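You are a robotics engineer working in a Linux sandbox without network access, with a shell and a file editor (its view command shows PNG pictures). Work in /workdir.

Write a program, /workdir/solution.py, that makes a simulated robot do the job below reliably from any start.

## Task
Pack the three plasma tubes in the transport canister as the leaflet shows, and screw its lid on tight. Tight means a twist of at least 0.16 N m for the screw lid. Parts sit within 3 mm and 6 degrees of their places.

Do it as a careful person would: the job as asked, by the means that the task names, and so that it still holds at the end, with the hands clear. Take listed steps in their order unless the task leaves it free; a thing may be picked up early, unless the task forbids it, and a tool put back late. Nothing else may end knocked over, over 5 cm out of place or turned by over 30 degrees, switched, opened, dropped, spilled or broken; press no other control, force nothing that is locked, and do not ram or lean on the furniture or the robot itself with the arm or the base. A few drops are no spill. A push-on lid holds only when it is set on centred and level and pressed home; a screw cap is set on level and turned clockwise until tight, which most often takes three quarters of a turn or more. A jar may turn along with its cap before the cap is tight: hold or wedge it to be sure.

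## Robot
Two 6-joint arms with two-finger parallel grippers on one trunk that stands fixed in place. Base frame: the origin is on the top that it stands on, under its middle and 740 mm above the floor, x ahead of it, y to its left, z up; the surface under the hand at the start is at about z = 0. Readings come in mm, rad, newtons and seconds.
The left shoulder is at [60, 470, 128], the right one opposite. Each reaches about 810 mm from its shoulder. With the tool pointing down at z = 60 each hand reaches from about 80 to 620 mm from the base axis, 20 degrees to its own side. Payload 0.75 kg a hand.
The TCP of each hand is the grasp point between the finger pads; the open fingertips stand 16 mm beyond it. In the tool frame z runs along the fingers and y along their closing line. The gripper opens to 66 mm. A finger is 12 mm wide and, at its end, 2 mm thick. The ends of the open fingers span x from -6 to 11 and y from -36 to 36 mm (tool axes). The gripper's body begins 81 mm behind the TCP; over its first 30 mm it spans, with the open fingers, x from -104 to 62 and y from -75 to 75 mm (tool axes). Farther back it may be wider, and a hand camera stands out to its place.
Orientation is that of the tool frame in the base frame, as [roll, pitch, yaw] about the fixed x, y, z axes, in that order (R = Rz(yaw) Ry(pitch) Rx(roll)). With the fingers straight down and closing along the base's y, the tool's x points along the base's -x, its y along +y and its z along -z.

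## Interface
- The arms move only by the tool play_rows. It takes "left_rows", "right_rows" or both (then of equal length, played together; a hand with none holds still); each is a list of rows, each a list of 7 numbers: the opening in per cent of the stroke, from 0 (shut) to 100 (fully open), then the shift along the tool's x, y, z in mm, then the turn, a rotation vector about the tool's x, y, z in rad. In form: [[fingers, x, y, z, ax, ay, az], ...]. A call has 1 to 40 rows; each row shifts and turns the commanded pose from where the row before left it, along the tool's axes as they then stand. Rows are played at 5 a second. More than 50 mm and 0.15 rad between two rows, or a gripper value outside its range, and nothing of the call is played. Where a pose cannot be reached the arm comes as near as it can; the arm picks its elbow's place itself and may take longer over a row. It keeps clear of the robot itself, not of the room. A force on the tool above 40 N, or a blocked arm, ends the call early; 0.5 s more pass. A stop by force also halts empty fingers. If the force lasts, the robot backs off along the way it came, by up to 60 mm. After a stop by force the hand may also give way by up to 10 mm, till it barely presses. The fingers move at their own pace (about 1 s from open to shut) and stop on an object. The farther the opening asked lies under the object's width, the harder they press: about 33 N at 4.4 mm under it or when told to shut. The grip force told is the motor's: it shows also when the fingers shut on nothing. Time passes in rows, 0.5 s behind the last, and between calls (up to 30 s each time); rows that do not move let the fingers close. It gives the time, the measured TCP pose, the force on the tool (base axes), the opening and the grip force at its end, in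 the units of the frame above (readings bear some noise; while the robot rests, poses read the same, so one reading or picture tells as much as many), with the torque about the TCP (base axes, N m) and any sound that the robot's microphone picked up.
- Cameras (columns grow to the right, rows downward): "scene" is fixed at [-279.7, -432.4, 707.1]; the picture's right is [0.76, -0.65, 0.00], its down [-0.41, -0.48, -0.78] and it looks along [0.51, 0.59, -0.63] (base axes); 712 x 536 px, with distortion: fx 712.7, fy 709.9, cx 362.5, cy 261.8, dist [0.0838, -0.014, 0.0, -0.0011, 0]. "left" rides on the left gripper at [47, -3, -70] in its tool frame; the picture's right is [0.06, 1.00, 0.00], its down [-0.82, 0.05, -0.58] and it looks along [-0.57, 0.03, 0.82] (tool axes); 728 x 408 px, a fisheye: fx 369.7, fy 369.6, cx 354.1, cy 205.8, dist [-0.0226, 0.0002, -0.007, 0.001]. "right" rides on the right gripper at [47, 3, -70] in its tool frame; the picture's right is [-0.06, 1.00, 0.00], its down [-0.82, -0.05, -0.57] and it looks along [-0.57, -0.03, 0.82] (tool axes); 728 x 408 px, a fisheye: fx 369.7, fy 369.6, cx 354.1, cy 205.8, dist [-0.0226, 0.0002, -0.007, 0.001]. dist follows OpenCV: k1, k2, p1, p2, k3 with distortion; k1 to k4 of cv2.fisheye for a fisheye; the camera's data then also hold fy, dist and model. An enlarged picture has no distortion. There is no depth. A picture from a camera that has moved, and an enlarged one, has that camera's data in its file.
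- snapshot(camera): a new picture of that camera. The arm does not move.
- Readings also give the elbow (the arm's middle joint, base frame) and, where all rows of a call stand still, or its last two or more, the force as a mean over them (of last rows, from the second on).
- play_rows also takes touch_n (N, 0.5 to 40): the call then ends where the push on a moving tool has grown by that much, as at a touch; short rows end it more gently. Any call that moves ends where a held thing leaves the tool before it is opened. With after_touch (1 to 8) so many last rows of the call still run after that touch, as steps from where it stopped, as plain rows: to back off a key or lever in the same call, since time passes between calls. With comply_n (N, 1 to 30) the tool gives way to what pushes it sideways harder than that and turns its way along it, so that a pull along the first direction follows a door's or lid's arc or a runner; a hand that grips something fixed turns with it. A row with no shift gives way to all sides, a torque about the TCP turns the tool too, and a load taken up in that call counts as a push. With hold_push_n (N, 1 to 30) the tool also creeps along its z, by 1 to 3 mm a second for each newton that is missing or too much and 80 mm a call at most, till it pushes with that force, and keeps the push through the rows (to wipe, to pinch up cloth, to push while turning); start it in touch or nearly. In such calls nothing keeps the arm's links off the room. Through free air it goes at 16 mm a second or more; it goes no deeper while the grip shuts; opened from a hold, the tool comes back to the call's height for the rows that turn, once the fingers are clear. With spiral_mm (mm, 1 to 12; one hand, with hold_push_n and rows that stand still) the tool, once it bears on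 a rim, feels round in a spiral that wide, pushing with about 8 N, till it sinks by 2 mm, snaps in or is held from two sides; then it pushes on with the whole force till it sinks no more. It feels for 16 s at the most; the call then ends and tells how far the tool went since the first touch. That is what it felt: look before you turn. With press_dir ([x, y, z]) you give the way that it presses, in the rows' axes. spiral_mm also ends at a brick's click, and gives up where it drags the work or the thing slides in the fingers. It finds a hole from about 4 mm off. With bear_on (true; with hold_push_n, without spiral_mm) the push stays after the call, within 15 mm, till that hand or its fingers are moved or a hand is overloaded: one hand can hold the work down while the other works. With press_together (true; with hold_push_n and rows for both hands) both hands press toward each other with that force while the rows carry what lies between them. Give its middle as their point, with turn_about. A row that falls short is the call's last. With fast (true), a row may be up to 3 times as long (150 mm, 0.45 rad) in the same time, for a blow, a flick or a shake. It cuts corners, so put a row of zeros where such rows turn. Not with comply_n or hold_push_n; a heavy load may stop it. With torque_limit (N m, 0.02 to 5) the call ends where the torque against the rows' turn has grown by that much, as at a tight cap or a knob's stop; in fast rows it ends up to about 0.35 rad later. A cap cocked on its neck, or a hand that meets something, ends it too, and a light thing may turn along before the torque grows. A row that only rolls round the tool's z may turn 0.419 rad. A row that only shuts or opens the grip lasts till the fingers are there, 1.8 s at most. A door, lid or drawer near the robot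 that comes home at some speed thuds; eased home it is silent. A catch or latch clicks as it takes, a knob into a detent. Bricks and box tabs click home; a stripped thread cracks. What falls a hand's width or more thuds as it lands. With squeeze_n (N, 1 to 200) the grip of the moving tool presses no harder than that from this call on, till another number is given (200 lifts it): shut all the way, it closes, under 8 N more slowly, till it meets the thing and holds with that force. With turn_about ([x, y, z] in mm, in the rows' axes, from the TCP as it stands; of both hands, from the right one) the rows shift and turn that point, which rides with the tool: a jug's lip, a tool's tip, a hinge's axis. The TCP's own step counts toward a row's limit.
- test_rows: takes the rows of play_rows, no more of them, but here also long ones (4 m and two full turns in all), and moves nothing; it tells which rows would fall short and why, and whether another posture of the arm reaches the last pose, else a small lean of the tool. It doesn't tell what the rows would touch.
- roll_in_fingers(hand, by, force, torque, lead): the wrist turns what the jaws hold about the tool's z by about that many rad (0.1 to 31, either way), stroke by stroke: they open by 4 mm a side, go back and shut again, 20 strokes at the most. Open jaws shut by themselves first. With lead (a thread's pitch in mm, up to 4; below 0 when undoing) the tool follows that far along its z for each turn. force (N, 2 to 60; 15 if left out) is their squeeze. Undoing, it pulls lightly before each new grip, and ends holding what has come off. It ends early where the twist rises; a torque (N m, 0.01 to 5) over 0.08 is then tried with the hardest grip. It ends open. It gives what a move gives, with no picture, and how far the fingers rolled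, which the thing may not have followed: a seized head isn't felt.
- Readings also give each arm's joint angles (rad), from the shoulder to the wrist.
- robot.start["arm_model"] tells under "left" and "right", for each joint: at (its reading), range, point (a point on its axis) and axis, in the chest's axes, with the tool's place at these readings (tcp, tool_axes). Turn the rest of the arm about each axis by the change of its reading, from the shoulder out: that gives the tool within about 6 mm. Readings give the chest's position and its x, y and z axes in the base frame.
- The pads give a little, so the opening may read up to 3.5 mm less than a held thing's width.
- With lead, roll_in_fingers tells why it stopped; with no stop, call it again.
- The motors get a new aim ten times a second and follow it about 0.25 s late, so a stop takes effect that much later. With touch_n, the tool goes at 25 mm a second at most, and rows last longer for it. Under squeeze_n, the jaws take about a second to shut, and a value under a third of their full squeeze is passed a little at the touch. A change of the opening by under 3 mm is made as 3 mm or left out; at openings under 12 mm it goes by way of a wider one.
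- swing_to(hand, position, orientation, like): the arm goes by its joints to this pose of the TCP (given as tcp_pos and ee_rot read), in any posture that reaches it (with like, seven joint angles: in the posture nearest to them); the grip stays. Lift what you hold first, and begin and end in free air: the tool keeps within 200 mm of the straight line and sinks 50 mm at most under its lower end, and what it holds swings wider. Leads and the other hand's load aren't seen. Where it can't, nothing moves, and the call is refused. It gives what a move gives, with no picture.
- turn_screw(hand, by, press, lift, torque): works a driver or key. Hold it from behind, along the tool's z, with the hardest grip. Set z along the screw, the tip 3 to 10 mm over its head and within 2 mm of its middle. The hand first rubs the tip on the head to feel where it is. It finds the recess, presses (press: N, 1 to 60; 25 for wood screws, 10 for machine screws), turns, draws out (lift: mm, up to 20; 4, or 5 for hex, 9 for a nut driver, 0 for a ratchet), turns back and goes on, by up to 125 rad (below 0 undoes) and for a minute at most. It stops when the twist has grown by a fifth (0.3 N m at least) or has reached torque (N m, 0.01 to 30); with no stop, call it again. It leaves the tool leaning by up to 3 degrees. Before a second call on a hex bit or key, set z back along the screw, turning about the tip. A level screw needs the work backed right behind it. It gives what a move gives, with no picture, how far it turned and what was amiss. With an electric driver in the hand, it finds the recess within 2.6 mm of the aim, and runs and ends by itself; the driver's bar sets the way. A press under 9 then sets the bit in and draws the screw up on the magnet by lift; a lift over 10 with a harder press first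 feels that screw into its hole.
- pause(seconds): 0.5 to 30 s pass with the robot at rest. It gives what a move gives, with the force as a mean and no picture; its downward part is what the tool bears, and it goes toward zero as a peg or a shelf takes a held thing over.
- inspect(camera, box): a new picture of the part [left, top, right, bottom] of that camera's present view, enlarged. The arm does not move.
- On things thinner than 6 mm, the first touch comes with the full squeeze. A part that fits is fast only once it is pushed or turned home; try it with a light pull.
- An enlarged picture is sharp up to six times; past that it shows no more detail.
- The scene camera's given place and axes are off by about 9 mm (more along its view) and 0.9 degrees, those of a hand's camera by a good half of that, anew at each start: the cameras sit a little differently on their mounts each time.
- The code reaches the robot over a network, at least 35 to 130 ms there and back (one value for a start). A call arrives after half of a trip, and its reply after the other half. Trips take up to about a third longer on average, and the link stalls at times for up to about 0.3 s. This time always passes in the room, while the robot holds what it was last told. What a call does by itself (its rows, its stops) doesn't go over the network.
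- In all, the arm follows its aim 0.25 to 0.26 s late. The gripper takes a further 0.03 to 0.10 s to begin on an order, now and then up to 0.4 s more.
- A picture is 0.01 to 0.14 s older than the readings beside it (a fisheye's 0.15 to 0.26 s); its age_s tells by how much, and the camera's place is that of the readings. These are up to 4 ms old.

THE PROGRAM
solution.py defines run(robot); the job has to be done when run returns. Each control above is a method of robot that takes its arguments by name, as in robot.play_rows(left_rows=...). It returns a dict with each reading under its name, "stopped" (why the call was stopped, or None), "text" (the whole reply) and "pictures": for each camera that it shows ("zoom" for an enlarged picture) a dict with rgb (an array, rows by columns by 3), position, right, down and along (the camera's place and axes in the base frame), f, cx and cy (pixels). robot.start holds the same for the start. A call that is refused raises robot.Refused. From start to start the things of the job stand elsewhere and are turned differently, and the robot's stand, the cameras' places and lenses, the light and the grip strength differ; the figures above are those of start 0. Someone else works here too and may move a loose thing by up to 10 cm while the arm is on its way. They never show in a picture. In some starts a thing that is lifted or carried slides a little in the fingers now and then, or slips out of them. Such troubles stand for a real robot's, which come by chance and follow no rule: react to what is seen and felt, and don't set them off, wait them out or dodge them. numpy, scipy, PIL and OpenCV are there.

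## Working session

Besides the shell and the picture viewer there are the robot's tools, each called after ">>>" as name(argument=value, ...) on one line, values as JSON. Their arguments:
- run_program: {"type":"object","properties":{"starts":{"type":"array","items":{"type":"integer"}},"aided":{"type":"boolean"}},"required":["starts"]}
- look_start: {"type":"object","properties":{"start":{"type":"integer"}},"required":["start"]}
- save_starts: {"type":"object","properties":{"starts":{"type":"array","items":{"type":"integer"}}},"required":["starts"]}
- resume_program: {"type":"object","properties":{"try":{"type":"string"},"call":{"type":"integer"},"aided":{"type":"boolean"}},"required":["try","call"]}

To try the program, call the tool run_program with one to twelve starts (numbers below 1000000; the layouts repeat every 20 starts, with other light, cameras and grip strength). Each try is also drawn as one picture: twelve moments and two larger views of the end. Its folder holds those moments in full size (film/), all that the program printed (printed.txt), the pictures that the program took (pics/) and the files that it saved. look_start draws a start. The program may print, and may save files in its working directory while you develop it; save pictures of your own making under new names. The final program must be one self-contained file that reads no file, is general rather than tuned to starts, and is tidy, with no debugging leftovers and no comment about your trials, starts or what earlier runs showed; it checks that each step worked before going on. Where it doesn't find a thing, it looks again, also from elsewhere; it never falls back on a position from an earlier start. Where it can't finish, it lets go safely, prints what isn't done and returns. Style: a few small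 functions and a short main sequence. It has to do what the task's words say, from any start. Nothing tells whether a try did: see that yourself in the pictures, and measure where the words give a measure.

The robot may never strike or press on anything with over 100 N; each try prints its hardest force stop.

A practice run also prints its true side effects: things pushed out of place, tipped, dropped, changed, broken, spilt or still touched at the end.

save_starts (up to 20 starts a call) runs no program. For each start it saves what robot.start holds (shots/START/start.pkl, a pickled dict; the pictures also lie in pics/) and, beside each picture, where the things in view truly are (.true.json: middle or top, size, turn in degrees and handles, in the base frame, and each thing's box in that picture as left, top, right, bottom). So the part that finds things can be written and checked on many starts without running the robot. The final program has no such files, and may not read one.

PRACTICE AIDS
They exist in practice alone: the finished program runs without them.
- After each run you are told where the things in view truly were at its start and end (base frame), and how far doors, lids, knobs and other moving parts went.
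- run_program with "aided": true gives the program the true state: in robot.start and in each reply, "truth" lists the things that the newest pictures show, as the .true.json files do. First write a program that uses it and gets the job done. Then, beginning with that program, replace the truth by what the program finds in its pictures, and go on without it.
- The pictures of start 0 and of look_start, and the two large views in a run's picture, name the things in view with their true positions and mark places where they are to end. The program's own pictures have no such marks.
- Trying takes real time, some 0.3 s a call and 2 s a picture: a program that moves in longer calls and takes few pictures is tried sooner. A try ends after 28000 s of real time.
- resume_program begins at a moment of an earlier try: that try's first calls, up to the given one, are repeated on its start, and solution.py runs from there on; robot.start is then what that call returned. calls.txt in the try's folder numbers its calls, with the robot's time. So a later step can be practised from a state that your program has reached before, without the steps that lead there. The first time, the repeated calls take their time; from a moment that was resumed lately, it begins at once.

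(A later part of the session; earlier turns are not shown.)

View /workdir/tmp/s.png

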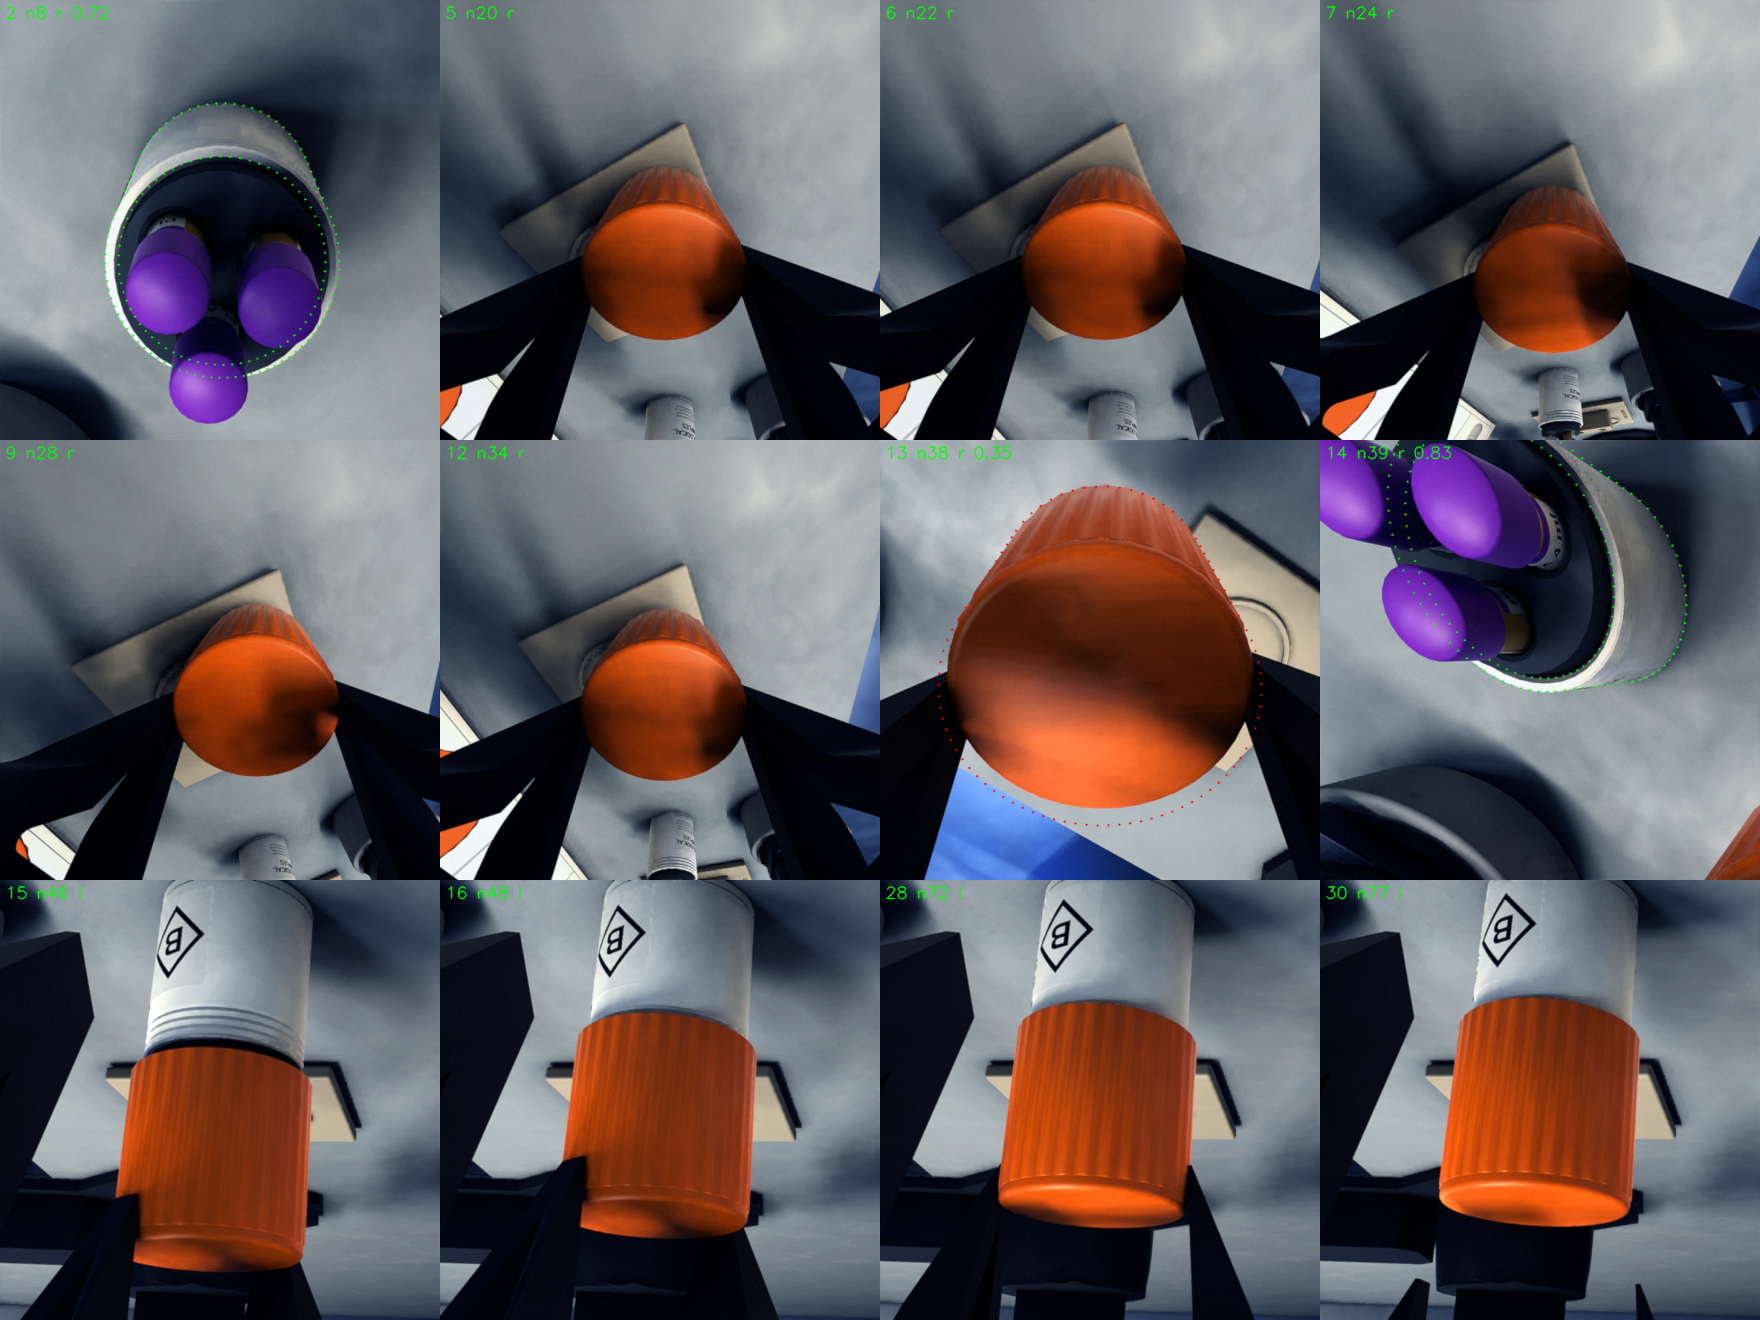

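```bash
cd /workdir; ls dev tmp runs; wc -l dev/*.py; cat dev/p1_geometry.py dev/p2_edges.py
```

```text
dev:
build.sh
core.py
debug.py
exp0.py
fitkin.py
kin0.py
layouts.py
lg.py
old
p1_geometry.py
p2_edges.py
p3_parts.py
p4_arm.py
sheet.py
t_base.py
t_close.py
t_phys.py
t_servo.py
truecam.py
vis0.py

runs:
002_start18
003_start14
004_start14
005_start18
007_start0
007_start10
007_start16
008_start14
008_start19
009_start0
009_start16
010_start0
010_start3
010_start8
011_start16
012_start16
013_start16
014_start16
015_start1
015_start10
015_start16
016_start16

tmp:
D.pkl
c0.png
c10.png
c16.png
cam0.pkl
cam10.pkl
cam16.pkl
can1.py
can2.py
can3.py
dims.py
dims2.py
dims3.py
dims4.py
fing.py
fing2.py
h.py
kp.py
kp2.py
m.py
main.py
pole.py
s.png
s2.png
sc0.png
sc12.png
sc16.png
sc4.png
sc8.png
   20 dev/core.py
   54 dev/debug.py
   29 dev/exp0.py
   21 dev/fitkin.py
   22 dev/kin0.py
   11 dev/layouts.py
   28 dev/lg.py
  117 dev/p1_geometry.py
  161 dev/p2_edges.py
   52 dev/p3_parts.py
  151 dev/p4_arm.py
   18 dev/sheet.py
   73 dev/t_base.py
   21 dev/t_close.py
  113 dev/t_phys.py
   19 dev/t_servo.py
   60 dev/truecam.py
   39 dev/vis0.py
 1009 total
"""Pack pad, foam insert and three plasma tubes in the canister and screw its lid on.

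Lengths are in mm, angles in rad. A pose is a 4 x 4 matrix in the base frame. Every part is
a cylinder whose outline is fitted to the edges in the pictures of the hand cameras.
"""
from collections import namedtuple
from functools import partial

import cv2
import numpy as np
from numpy.linalg import inv, norm
from scipy.optimize import least_squares
from scipy.spatial.transform import Rotation

X, Y, Z = np.eye(3)
DEG = np.pi / 180


class Failed(Exception):
    """A step could not be done."""


# ---------------------------------------------------------------- geometry

def unit(v):
    return v / np.maximum(norm(v, axis=-1, keepdims=True), 1e-12)


def angle(a, b):
    return np.arccos(np.clip(unit(a) @ unit(b), -1, 1))


def turn(vector):
    """Rotation matrix of a rotation vector."""
    return cv2.Rodrigues(np.array(vector, float))[0]


def turn_of(matrix):
    return Rotation.from_matrix(matrix).as_rotvec()


def turn_onto(a, b):
    """The smallest rotation that takes direction a to direction b."""
    return turn(unit(np.cross(a, b + 1e-7 * np.array([1, 2, 3]))) * angle(a, b))


def pose(place=(0, 0, 0), axes=np.eye(3)):
    matrix = np.eye(4)
    matrix[:3, :3], matrix[:3, 3] = axes, place
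    return matrix


def apply(frame, points):
    return np.asarray(points, float) @ frame[:3, :3].T + frame[:3, 3]


def shifted(frame, shift):
    return pose(frame[:3, 3] + shift, frame[:3, :3])


def downward(yaw, pitch=0.0):
    """Axes of a tool that points down; pitch swings its fingers toward its camera's side."""
    return turn(Z * yaw) @ np.diag([-1.0, 1, -1]) @ turn(Y * pitch)


def nudged(frame, x):
    """A pose shifted by x[:3] and turned by x[3:] degrees, in its own axes."""
    return frame @ pose(x[:3], turn(x[3:] * DEG))


def around(angles):
    """Directions in the x-y plane."""
    return np.stack([np.cos(angles), np.sin(angles), np.zeros_like(angles)], -1)


# ---------------------------------------------------------------- arm model

SIDES = {"left": -1, "right": 1}
UPPER_ARM, FOREARM, HAND, ELBOW_BEND = 305.9, 300.0, 199.75, 0.196
JOINT_LOW = np.array([-3.0, -1.7, 0.3, -2.9, 0.3, -2.95])
JOINT_HIGH = np.array([3.0, 1.15, 2.85, 2.9, 2.12, 2.95])
FLANGE = np.array([[0, 0, 1.0], [0, 1, 0], [-1, 0, 0]])


def shoulder(side):
    return np.array([60, -470 * side, 128.0])


def tool_pose(side, q):
    """Forward kinematics of the six joints."""
    waist = turn(Z * side * q[0])
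    fore = waist @ turn(Y * (q[1] + q[2] - np.pi / 2))
    axes = fore @ turn(X * side * q[3]) @ turn(Y * q[4]) @ turn(X * side * q[5]) @ FLANGE
    upper = waist @ turn(Y * (q[1] + ELBOW_BEND))
    return pose(shoulder(side) + UPPER_ARM * upper[:, 2] + FOREARM * fore[:, 0] + HAND * axes[:, 2], axes)


def joints_for(side, frame):
    """Inverse kinematics, elbow up."""
    wrist = frame[:3, 3] - HAND * frame[:3, 2] - shoulder(side)
    heading, out, span = np.arctan2(wrist[1], wrist[0]), np.hypot(*wrist[:2]), norm(wrist)
    cosine = (UPPER_ARM ** 2 + span ** 2 - FOREARM ** 2) / (2 * UPPER_ARM * span)
    lean = np.arctan2(out, wrist[2]) - np.arccos(np.clip(cosine, -1, 1))
    dip = np.arctan2(UPPER_ARM * np.cos(lean) - wrist[2], out - UPPER_ARM * np.sin(lean))
    m = (turn(Z * heading) @ turn(Y * dip)).T @ frame[:3, :3] @ FLANGE.T
    return np.array([side * heading, lean - ELBOW_BEND, dip + np.pi / 2 - lean + ELBOW_BEND,
                     side * np.arctan2(m[1, 0], -m[2, 0]), np.arccos(np.clip(m[0, 0], -1, 1)),
                     side * np.arctan2(m[0, 1], m[0, 2])])


def camera_mount(side):
    """The hand camera's given pose in the tool frame."""
    along = unit(np.array([-0.574, -0.034 * side, 0.818]))
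    down = unit(np.cross(along, [-0.0596 * side, 0.9982, 0]))
    return pose([47.2, 2.9 * side, -69.7 + 0.25 * side], np.c_[np.cross(down, along), down, along])


# ---------------------------------------------------------------- edge fitting

BRIGHT = np.array([1, 1, 1]) / 3          # tints: weights on the logarithms of red, green, blue
DARK = -BRIGHT
YELLOW = np.array([-1.2, 2.2, -1.0])
ORANGE = np.array([1.0, -0.6, -0.4])
PURPLE = np.array([0.6, -1.2, 0.6])
TAN = np.array([1.0, 0, -1.0])
ANY = np.zeros(3)                         # an edge between any two colours

Edges = namedtuple("Edges", "points normals tints")
Fit = namedtuple("Fit", "pose share visible")


class View:
    """An undistorted picture, the camera's pose, and the pixels that the hand hides."""

    def __init__(self, picture, camera):
        self.rgb = cv2.GaussianBlur(picture["rgb"].astype(np.float32), (0, 0), 1.0)
        self.f, self.middle = picture["f"], np.array([picture["cx"], picture["cy"]])
        self.eye, self.axes = camera[:3, 3], camera[:3, :3]
        self.size = np.array(self.rgb.shape[1::-1])
        self.hidden = np.zeros(self.rgb.shape[:2], np.uint8)

    def project(self, points):
        p = (points - self.eye) @ self.axes
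        return p[..., :2] / np.maximum(p[..., 2:], 1.0) * self.f + self.middle

    def ray(self, pixel):
        pixel = (np.asarray(pixel, float) - self.middle) / self.f
        return unit(np.concatenate([pixel, np.ones_like(pixel[..., :1])], -1) @ self.axes.T)

    def scale(self, point):
        """Pixels to the mm near a point."""
        return self.f / max((point - self.eye) @ self.axes[:, 2], 20.0)

    def hide(self, points, grow=4):
        hull = cv2.convexHull(np.clip(self.project(points), -2e4, 2e4).astype(np.int32))
        cv2.fillConvexPoly(self.hidden, hull, 1)
        cv2.polylines(self.hidden, [hull], True, 1, 2 * grow)

    def shows(self, pixels):
        inside = np.all((pixels > 2) & (pixels < self.size - 3), -1)
        u, v = np.moveaxis(np.clip(pixels, 0, self.size - 1).astype(int), -1, 0)
        return inside & (self.hidden[v, u] == 0)

    def colours(self, pixels):
        """Colours at an n x m array of pixels."""
        return cv2.remap(self.rgb, pixels.astype(np.float32), None, cv2.INTER_LINEAR,
                         borderMode=cv2.BORDER_REPLICATE)

    def tint_at(self, points, tint):
        """A tint's strength at an n x m array of points; not a number where they are hidden."""
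        pixels = self.project(points)
        return np.where(self.shows(pixels), shades(self.colours(pixels)) @ tint, np.nan)


def shades(rgb):
    return np.log(rgb + 12)


def edges(eye, points, tangents, inward, tint):
    """Edge points with the outward normals of their planes of sight; the tint lies inward."""
    normals = unit(np.cross(points - eye, tangents))
    normals *= -np.sign(np.sum(normals * inward, -1, keepdims=True))
    return Edges(points, normals, np.tile(tint, (len(points), 1)))


def joined(*lists):
    return Edges(*map(np.vstack, zip(*lists)))


def only(model, keep):
    return Edges(*(values[keep] for values in model))


def line(eye, a, b, inward, tint, count):
    return edges(eye, np.linspace(a, b, count), b - a, inward, tint)


def circle(eye, centre, radius, tint, count):
    out = around(np.arange(count) * 2 * np.pi / count)
    return edges(eye, centre + radius * out, np.cross(Z, out), -out, tint)


def near_side(eye, model):
    """Which points on a cylinder round the z axis have their wall turned toward the eye."""
    return np.sum((eye - model.points)[:, :2] * model.points[:, :2], 1) > 0


def surface(profile, count=72):
    """Points on the solid of revolution of a list of (radius, height)."""
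    out = around(np.arange(count) * 2 * np.pi / count)
    return np.vstack([radius * out + height * Z for radius, height in profile])


def outline(eye, profile, tint, count):
    """Evenly spaced points on the silhouette of a convex solid of revolution."""
    points = surface(profile)
    middle = points.mean(0)
    seen = (points - eye) @ turn_onto(Z, middle - eye)
    flat = seen[:, :2] / np.maximum(seen[:, 2:], 1.0)
    hull = cv2.convexHull(flat.astype(np.float32), returnPoints=False)[:, 0]
    hull = np.r_[hull, hull[0]]
    along = np.r_[0, np.cumsum(norm(np.diff(flat[hull], axis=0), axis=1))] + 1e-9 * np.arange(len(hull))
    index = np.interp((np.arange(count) + 0.5) / count * along[-1], along, np.arange(len(hull)))
    first, second = points[hull[index.astype(int)]], points[hull[index.astype(int) + 1]]
    samples = first + index[:, None] % 1 * (second - first)
    return edges(eye, samples, second - first, middle - samples, tint)


def search(view, model, reach):
    """For each edge point, how far along its normal its tint falls off most, in pixels."""
    pixels, across = view.project(model.points), unit((model.normals @ view.axes)[:, :2])
    steps = np.arange(-np.ceil(reach) - 4, np.ceil(reach) + 4.1, 0.5)
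    track = pixels[:, None] + across[:, None] * steps[:, None]
    rgb = view.colours(track)
    change, steps = shades(rgb[:, :-8]) - shades(rgb[:, 8:]), steps[4:-4]
    fall = np.where(model.tints.any(1)[:, None], np.einsum("nmc,nc->nm", change, model.tints),
                    np.abs(change).mean(-1)) * view.shows(track[:, 4:-4])
    best = np.argmax(fall * np.exp(-0.5 * (steps / reach) ** 2), 1)
    slope = norm(rgb[:, 2:-6] - rgb[:, 6:-2], axis=-1)
    weight = slope ** 4 * (np.abs(steps - steps[best, None]) <= 2) + 1e-9
    clear = fall[np.arange(len(best)), best] > 0.05
    return weight @ steps / weight.sum(1), across, clear & view.shows(pixels)


def fit(view, model, guess, shift, tilt, spin=10.0):
    """Adjust a pose, known to so many mm and degrees, till the edges model(eye) lie on the picture's.

    Gives it with the share of the visible edge points that match and the share that is visible.
    """
    spread, x = np.array([shift, shift, shift, tilt, tilt, spin], float), np.zeros(6)
    reach = np.clip(shift * view.scale(guess[:3, 3]), 3, 40)
    for width in np.r_[np.geomspace(reach, 2.5, int(2 + 2 * np.log2(reach))), 2.5]:
        frame = nudged(guess, x)
        local = model(apply(inv(frame), view.eye))
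        placed = Edges(apply(frame, local.points), local.normals @ frame[:3, :3].T, local.tints)
        miss, across, good = search(view, placed, width)
        pixels, step = view.project(placed.points), np.zeros(6)
        slopes = np.array([np.sum((view.project(apply(nudged(guess, x + dx), local.points)) - pixels) * across, 1)
                           for dx in 0.01 * np.eye(6)]).T / 0.01
        for tolerance in (width, width / 2, width / 3, width / 3):
            weight = good / (1 + ((miss - slopes @ step) / tolerance) ** 2) ** 2 / (1 + width / 3) ** 2
            step = np.linalg.solve(slopes.T * weight @ slopes + np.diag(spread ** -2),
                                   slopes.T @ (weight * miss) - x / spread ** 2)
        x = x + step
    matched, visible = good / (1 + ((miss - slopes @ step) / 1.5) ** 4), view.shows(pixels)
    return Fit(nudged(guess, x), matched.sum() / max(visible.sum(), 1), visible.mean())


def best_shift(view, model, guess, shifts, width):
    """The guess, shifted to where the model's tints fall off most over so many pixels."""
    local = model(apply(inv(guess), view.eye))
    across = unit((local.normals @ guess[:3, :3].T @ view.axes)[:, :2])
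    pixels = view.project(apply(guess, local.points) + shifts[:, None])
    inner, outer = (shades(view.colours(pixels + side * width * across)) for side in (-1, 1))
    falls = np.tanh(2 * np.sum((inner - outer) * local.tints, -1)) * view.shows(pixels)
    return shifted(guess, shifts[np.argmax(falls.mean(1))])
```

```bash
cd /workdir; cat dev/p3_parts.py dev/p4_arm.py dev/t_base.py
```

```text
# ---------------------------------------------------------------- the parts

class Part(namedtuple("Part", "name radius half profile tint details")):
    """A round part. Its origin is its middle, and its z axis points to the end that belongs on top."""

    def edges(self, eye):
        return joined(outline(eye, self.profile, self.tint, 90), *self.details(eye))

    def hull(self, frame):
        return apply(frame, surface([(self.radius, -self.half), (self.radius, self.half)], 24))

    def foot(self, frame):
        """The height of its lowest point."""
        return self.hull(frame)[:, 2].min()


def rounded(radius, top, bevel):
    return [(radius - bevel * (1 - np.cos(a)), top - bevel * (1 - np.sin(a))) for a in np.linspace(0, np.pi / 2, 4)]


def canister_details(eye):
    return [circle(eye, 30 * Z, 23.5, DARK, 70)]


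def pad_details(eye):
    shoulder_line = circle(eye, 6.5 * np.sign(eye[2]) * Z, 22.45, ANY, 50)
    return [only(shoulder_line, near_side(eye, shoulder_line))]


def foam_details(eye):
    return [circle(eye, hole - Z, 6.75, DARK, 20) for hole in HOLES if eye[2] > 40]


def tube_details(eye, low):
    body = outline(eye, [(6.5, 23)] + [(r, -z) for r, z in rounded(6.5, 40.5, 6.5)], ANY, 90)
    return [only(body, (body.points[:, 2] > low) & (body.points[:, 2] < 14))]


def lid_details(eye):
    return [circle(eye, -28.5 * Z, 27.2, DARK, 40)] if eye[2] < -60 else []


HOLES = 12 * around(np.arange(3) * 2 * np.pi / 3) + 25 * Z
CAP = [(7, 23.5), (8, 24.5)] + rounded(8, 40.5, 2)
CANISTER = Part("canister", 26.5, 31, [(26.5, -31), (26.5, 31)], ANY, canister_details)
PAD = Part("pad", 22.5, 8, [(21, -8), (22.45, -6.5), (22.45, 6.5), (21, 8)], YELLOW, pad_details)
FOAM = Part("foam insert", 22.5, 25, [(22.45, -25), (22.45, 25)], DARK, foam_details)
TUBE = Part("tube", 8, 40.5, CAP, PURPLE, partial(tube_details, low=-10))
LID = Part("lid", 30, 29.5, [(29.7, -29.5), (30, -29)] + rounded(30, 29.5, 3.5), ORANGE, lid_details)
BARE_TUBE = TUBE._replace(details=partial(tube_details, low=-41))


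# ---------------------------------------------------------------- arms

STROKE = 66.0
TIP = 16.0                                 # the fingertips' place along the tool's z
PAD_X = 3.5                                # the middle of the finger pads along the tool's x


def finger_corners(gap, side):
    """The tip's near, far and outer corner and a point on the inner and the outer edge."""
    corners = np.array([[9, -0.1, TIP], [-0.9, -0.1, TIP], [9.1, 1.45, TIP], [-10.3, 2.5, -10], [14, 13.8, -10]])
    return (corners + Y * gap / 2) * [1, side, 1]


def finger_edges(eye, gap):
    lists = []
    for side in (1, -1):
        near, far, outer, inner_edge, outer_edge = finger_corners(gap, side)
        lists += [line(eye, 0.85 * near + 0.15 * far, 0.9 * far + 0.1 * near, side * Y, DARK, 10),
                  line(eye, 0.95 * far + 0.05 * inner_edge, inner_edge, side * Y, DARK, 12),
                  line(eye, 0.95 * outer + 0.05 * outer_edge, outer_edge, -side * Y - X, DARK, 12)]
    return joined(*lists)


def finger_hull(gap, side):
    near, far, outer, inner_edge, outer_edge = finger_corners(gap, side)
    return np.array([near, far, outer, far + 2.6 * (inner_edge - far), outer + 2.4 * (outer_edge - outer)])


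class Arm:
    """One arm, with what has been learnt about its joint offsets, friction and camera."""

    def __init__(self, robot, name):
        self.robot, self.name, self.side = robot, name, SIDES[name]
        self.offsets = np.zeros(6)
        self.mount = camera_mount(self.side)
        self.lead = 1e-3 * np.array([[-5.0, -28, -9, -3, -5, -4], [5, 0, 8, 3, 5, 4]])
        self.opening = STROKE
        self.note(robot.start)
        self.aim = self.q.copy()

    def note(self, reply):
        axes = Rotation.from_euler("xyz", reply[self.name + "_ee_rot"]).as_matrix()
        self.q = joints_for(self.side, pose(reply[self.name + "_tcp_pos"], axes))
        self.gap = reply[self.name + "_finger_gap"]
        self.reply = reply

    def pose(self):
        return tool_pose(self.side, self.q + self.offsets)

    def joints(self, frame):
        return joints_for(self.side, frame) - self.offsets

    def reaches(self, frame, margin=0.0):
        q = self.joints(frame)
        return bool(np.all((q > JOINT_LOW + margin) & (q < JOINT_HIGH - margin)))

    # ---- moving

    def play(self, rows, **options):
        """Play rows; gives the reason if they were stopped."""
        rows = [[100 * self.opening / STROKE, *map(float, row)] for row in rows]
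        for first in range(0, len(rows), 40):
            self.note(self.robot.play_rows(**{self.name + "_rows": rows[first:first + 40]}, **options))
            if self.reply["stopped"]:
                self.aim = self.q.copy()
                return self.reply["stopped"]
        return None

    def rows_to(self, aim):
        """Rows that take the commanded joints to these values."""
        change = inv(tool_pose(self.side, self.aim)) @ tool_pose(self.side, aim)
        count = int(max(norm(change[:3, 3]) / 45, norm(turn_of(change[:3, :3])) / 0.14)) + 1
        frames = [tool_pose(self.side, q) for q in np.linspace(self.aim, aim, count + 1)]
        self.aim = aim
        steps = [inv(a) @ b for a, b in zip(frames, frames[1:])]
        return [[*step[:3, 3], *turn_of(step[:3, :3])] for step in steps]

    def drive(self, path, free=True, **options):
        """Go through joint values, leading each joint's command by what its friction takes."""
        rows, last, way = [], self.q.copy(), np.zeros(6, int)
        for q in path:
            moving = np.abs(q - last) > 0.001
            way = np.where(moving, np.sign(q - last), way).astype(int)
            last = np.where(moving, q, last)
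            rows += self.rows_to(np.where(moving, q + np.where(way > 0, self.lead[1], self.lead[0]), self.aim))
        stopped = self.play(rows + [np.zeros(6)], **options)
        if free and not stopped:
            for joint in np.flatnonzero(way):
                end = int(way[joint] > 0)
                change = 0.6 * np.clip(self.aim[joint] - self.q[joint] - self.lead[end, joint], -0.03, 0.03)
                self.lead[end, joint] += change
                self.lead[1 - end, joint] += 0.5 * change * (joint != 1)
        return stopped

    def between(self, start, goal, step=25.0):
        """Poses along a straight line, with the wrist rolling the way that its range allows."""
        rolls = [self.side * joints_for(self.side, frame)[5] for frame in (start, goal)]
        a, b = (frame[:3, :3] @ turn(-Z * roll) for frame, roll in zip((start, goal), rolls))
        swing, shift = turn_of(a.T @ b), goal[:3, 3] - start[:3, 3]
        count = int(max(norm(shift) / step, norm(turn_of(start[:3, :3].T @ goal[:3, :3])) / 0.11,
                        abs(rolls[1] - rolls[0]) / 0.13)) + 1
        return [pose(start[:3, 3] + t * shift, a @ turn(t * swing) @ turn(Z * (rolls[0] + t * (rolls[1] - rolls[0]))))
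                for t in np.arange(1, count + 1) / count]

    def move(self, goal, step=25.0, **options):
        return self.drive([self.joints(frame) for frame in self.between(self.pose(), goal, step)], **options)

    def settle(self, goal, tolerance=0.7):
        """Move to a pose and correct what the soft joints leave."""
        for _ in range(4):
            self.move(goal)
            if norm((self.pose() - goal)[:3, 3] * [1, 1, 0.6]) < tolerance:
                break

    def grip(self, opening, **options):
        self.opening = float(np.clip(opening, 0, STROKE))
        self.play([np.zeros(6)], **options)

    # ---- looking

    def picture(self, centre, radius):
        """An enlarged picture of a ball given in the tool frame."""
        lens = self.robot.start["pictures"][self.name]
        p = apply(inv(self.mount), centre)
        u, v = np.array([lens["cx"], lens["cy"]]) + lens["f"] * angle(p, Z) * unit(p[:2])
        half = max(lens["f"] * np.arctan(radius / norm(p)), 55)
        height, width = lens["rgb"].shape[:2]
        u, v = np.clip(u, 0, width), np.clip(v, 0, height)
        tall = max(min(0.6 * half, v, height - v), 16)
        box = [max(u - half, 0), max(v - tall, 0), min(u + half, width), min(v + tall, height)]
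        return self.robot.inspect(camera=self.name, box=[int(b) for b in box])["pictures"]["zoom"]

    def look(self, centre, radius):
        """A view of a ball given in the base frame."""
        picture = self.picture(apply(inv(self.pose()), centre), radius)
        view = View(picture, self.pose() @ self.mount)
        for side in (1, -1):
            view.hide(apply(self.pose(), finger_hull(self.gap, side)))
        return view

    def find_mount(self):
        """Find where the camera sits from where it sees the open fingers."""
        given = camera_mount(self.side)
        view = View(self.picture(np.array([0, 0, 12.0]), 52), given)
        model = partial(finger_edges, gap=self.gap)
        shifts = np.mgrid[-11:11.1, -11:11.1, -18:18.1:2].reshape(3, -1).T @ view.axes.T
        found = fit(view, model, best_shift(view, model, pose(), shifts, 5), 2, 0.1, 0.3)
        self.mount = inv(found.pose) @ given
        return found.share > 0.7


def calibrate(arm, sightings):
    def misfit(x):
        hand = nudged(pose(Z * TIP), np.r_[0, 0, 0, x[9:]]) @ pose(-Z * TIP)
        seen = np.array([tool_pose(arm.side, q + x[:6] * DEG) @ hand @ held for q, held in sightings])
        return np.r_[x[:6] / [1, 0.7, 0.7, 3, 2.5, 1.5], (x[8] - 31) / 3, x[9:] / 0.4,
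                     (seen[:, :3, 3] - x[6:9]).ravel() / 0.4, seen[:, :2, 2].ravel() / (0.2 * DEG)]
    first = tool_pose(arm.side, sightings[0][0]) @ sightings[0][1]
    r = least_squares(misfit, np.r_[np.zeros(6), first[:3, 3], 0, 0, 0]); x=r.x
    arm.offsets = x[:6] * DEG
    arm.mount = nudged(pose(Z * TIP), np.r_[0, 0, 0, x[9:]]) @ pose(-Z * TIP) @ arm.mount
    say('calib', x, np.abs(r.fun[10:]).max())
    return pose(x[6:9])

def tc(name, near=None): return np.array(truth(name, near)['centre'])
def coarse(arm, part, guess, rad, hide=(), model=None, rng=16):
    v = arm.look(guess[:3, 3], rad)
    for h in hide: v.hide(h)
    model = model or part.edges
    g = best_shift(v, model, guess, np.mgrid[-rng:rng+.1:1.5, -rng:rng+.1:1.5, -6:6.1:3].reshape(3, -1).T, 6)
    f = fit(v, model, g, 3, 4)
    say(part.name, fp(f.pose), f.share, f.visible)
    return v, f
def holding(part, depth):
    return pose([PAD_X, 0, TIP - depth + part.half], np.diag([-1., 1, -1]))
def spin_of(v, g):
    sp = np.arange(0, 120, 3) * DEG
    s = [np.nanmean(v.tint_at(apply(nudged(g, np.r_[0,0,0,0,0,a/DEG]), HOLES[:, None] + around(np.arange(8) * np.pi / 4) * 4), DARK)) for a in sp]
    return g @ pose(axes=turn(Z * sp[np.nanargmax(s)]))
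def upto(arm, z):
    p = arm.pose(); arm.move(shifted(p, Z * max(z - p[2, 3], 0)))
def go(arm, g, z=170):
    upto(arm, z); arm.move(shifted(g, Z * max(z - g[2, 3], 0))); arm.move(g)
def rd(arm):
    r = arm.reply; n = arm.name
    return f"F{r[n+'_ft_force']} T{r[n+'_wrist_torque']} gap {arm.gap} g {r[n+'_grasp_force']} at {np.round(arm.pose()[:3,3],1)}"
def pick(arm, part, name, depth, yaw, squeeze, opening, near=None):
    c = tc(name, near); H = holding(part, depth)
    grasp = lambda P: pose(P[:3, 3], turn_onto(Z, P[:3, 2]) @ turn(Z * yaw)) @ inv(H)
    arm.opening = opening
    go(arm, shifted(grasp(pose(c)), Z * 50))
    v, f = coarse(arm, part, pose(c), max(part.radius, part.half) * 1.3 + 12)
    g = grasp(f.pose)
    arm.settle(g @ pose(-Z * (depth + 8)))
    arm.move(g, step=8); say('at grasp', arm.pose()[:3, 3] - g[:3, 3])
    arm.grip(0, squeeze_n=squeeze); say('gripped', rd(arm))
    arm.move(shifted(arm.pose(), Z * 45), step=10); say('lifted', rd(arm))
    return H
def in_hand(arm, part, H):
    v = arm.look((arm.pose() @ H)[:3, 3], np.hypot(part.radius, part.half) + 6)
    f = fit(v, part.edges, arm.pose() @ H, 3, 5); H2 = inv(arm.pose()) @ f.pose
    say('in hand', fp(H2), 'd', H2[:3, 3] - H[:3, 3], f.share, f.visible)
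    return pose(H2[:3, 3], turn_onto(H[:3, 2], H2[:3, 2]) @ H[:3, :3])
def calib(arm):
    c = tc('transport canister'); S = []
    head = np.arctan2(c[1] + 470 * arm.side, c[0] - 60)
    for yaw, pitch, dist in ((0, -0.3, 110), (0.9, -0.3, 90), (-0.9, -0.3, 90), (0.9*arm.side*-1.6, 0, 80), (0, -0.6, 60)):
        R_ = downward(head + yaw, pitch); g = pose(c + Z * 31 - R_[:, 2] * dist, R_)
        if not arm.reaches(g): say('no reach', yaw, pitch); continue
        arm.move(g); arm.play([np.zeros(6)])
        v, f = coarse(arm, CANISTER, pose(c), 55, rng=22)
        if f.share > 0.7: S.append((arm.q.copy(), inv(arm.pose()) @ f.pose))
    return calibrate(arm, S)

S16={'left': ([[0.06300431549870161, -0.8183558253314922, -0.5712479316151199, 46.45209276373403], [0.9979808740488957, 0.056271681545873115, 0.029456287760040185, -1.2733367342523434], [0.008039357010515108, -0.5719503833393351, 0.8202488206250865, -68.9670705986066], [0.0, 0.0, 0.0, 1.0]], [-2.176035781736944e-07, -0.0018641987533170228, 0.013525174721057147, 0.07298914787135696, -0.0052180897758146135, -0.00837086898266539]), 'right': ([[-0.056546930348915225, -0.8173630077737306, -0.573341223174468, 55.87842595988926], [0.9983884457583915, -0.049048739310740934, -0.02854352024840317, 5.137523369527029], [-0.004791246628900618, -0.5740313011457713, 0.8188193385971253, -73.47570237247544], [0.0, 0.0, 0.0, 1.0]], [-4.750284511098386e-08, 0.0011242834465054208, 0.0030561698772075684, -0.02053384697962204, -0.0037731119660801625, -0.043627542906512794])}

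def resume_arms(robot,S):
    robot.start['pictures']={n:robot.snapshot(camera=n)['pictures'][n] for n in ('left','right')}
    A=[]
    for n in ('left','right'):
        a=Arm(robot,n); a.mount=np.array(S[n][0]); a.offsets=np.array(S[n][1]); A.append(a)
    return A
def ts():
    return ' | '.join(f"{n[-3:]} {truth(n)['centre']} y{truth(n)['yaw']} t{truth(n)['tilt']} {truth(n)['foot_top_z']}" for n in ('screw lid','transport canister'))
```

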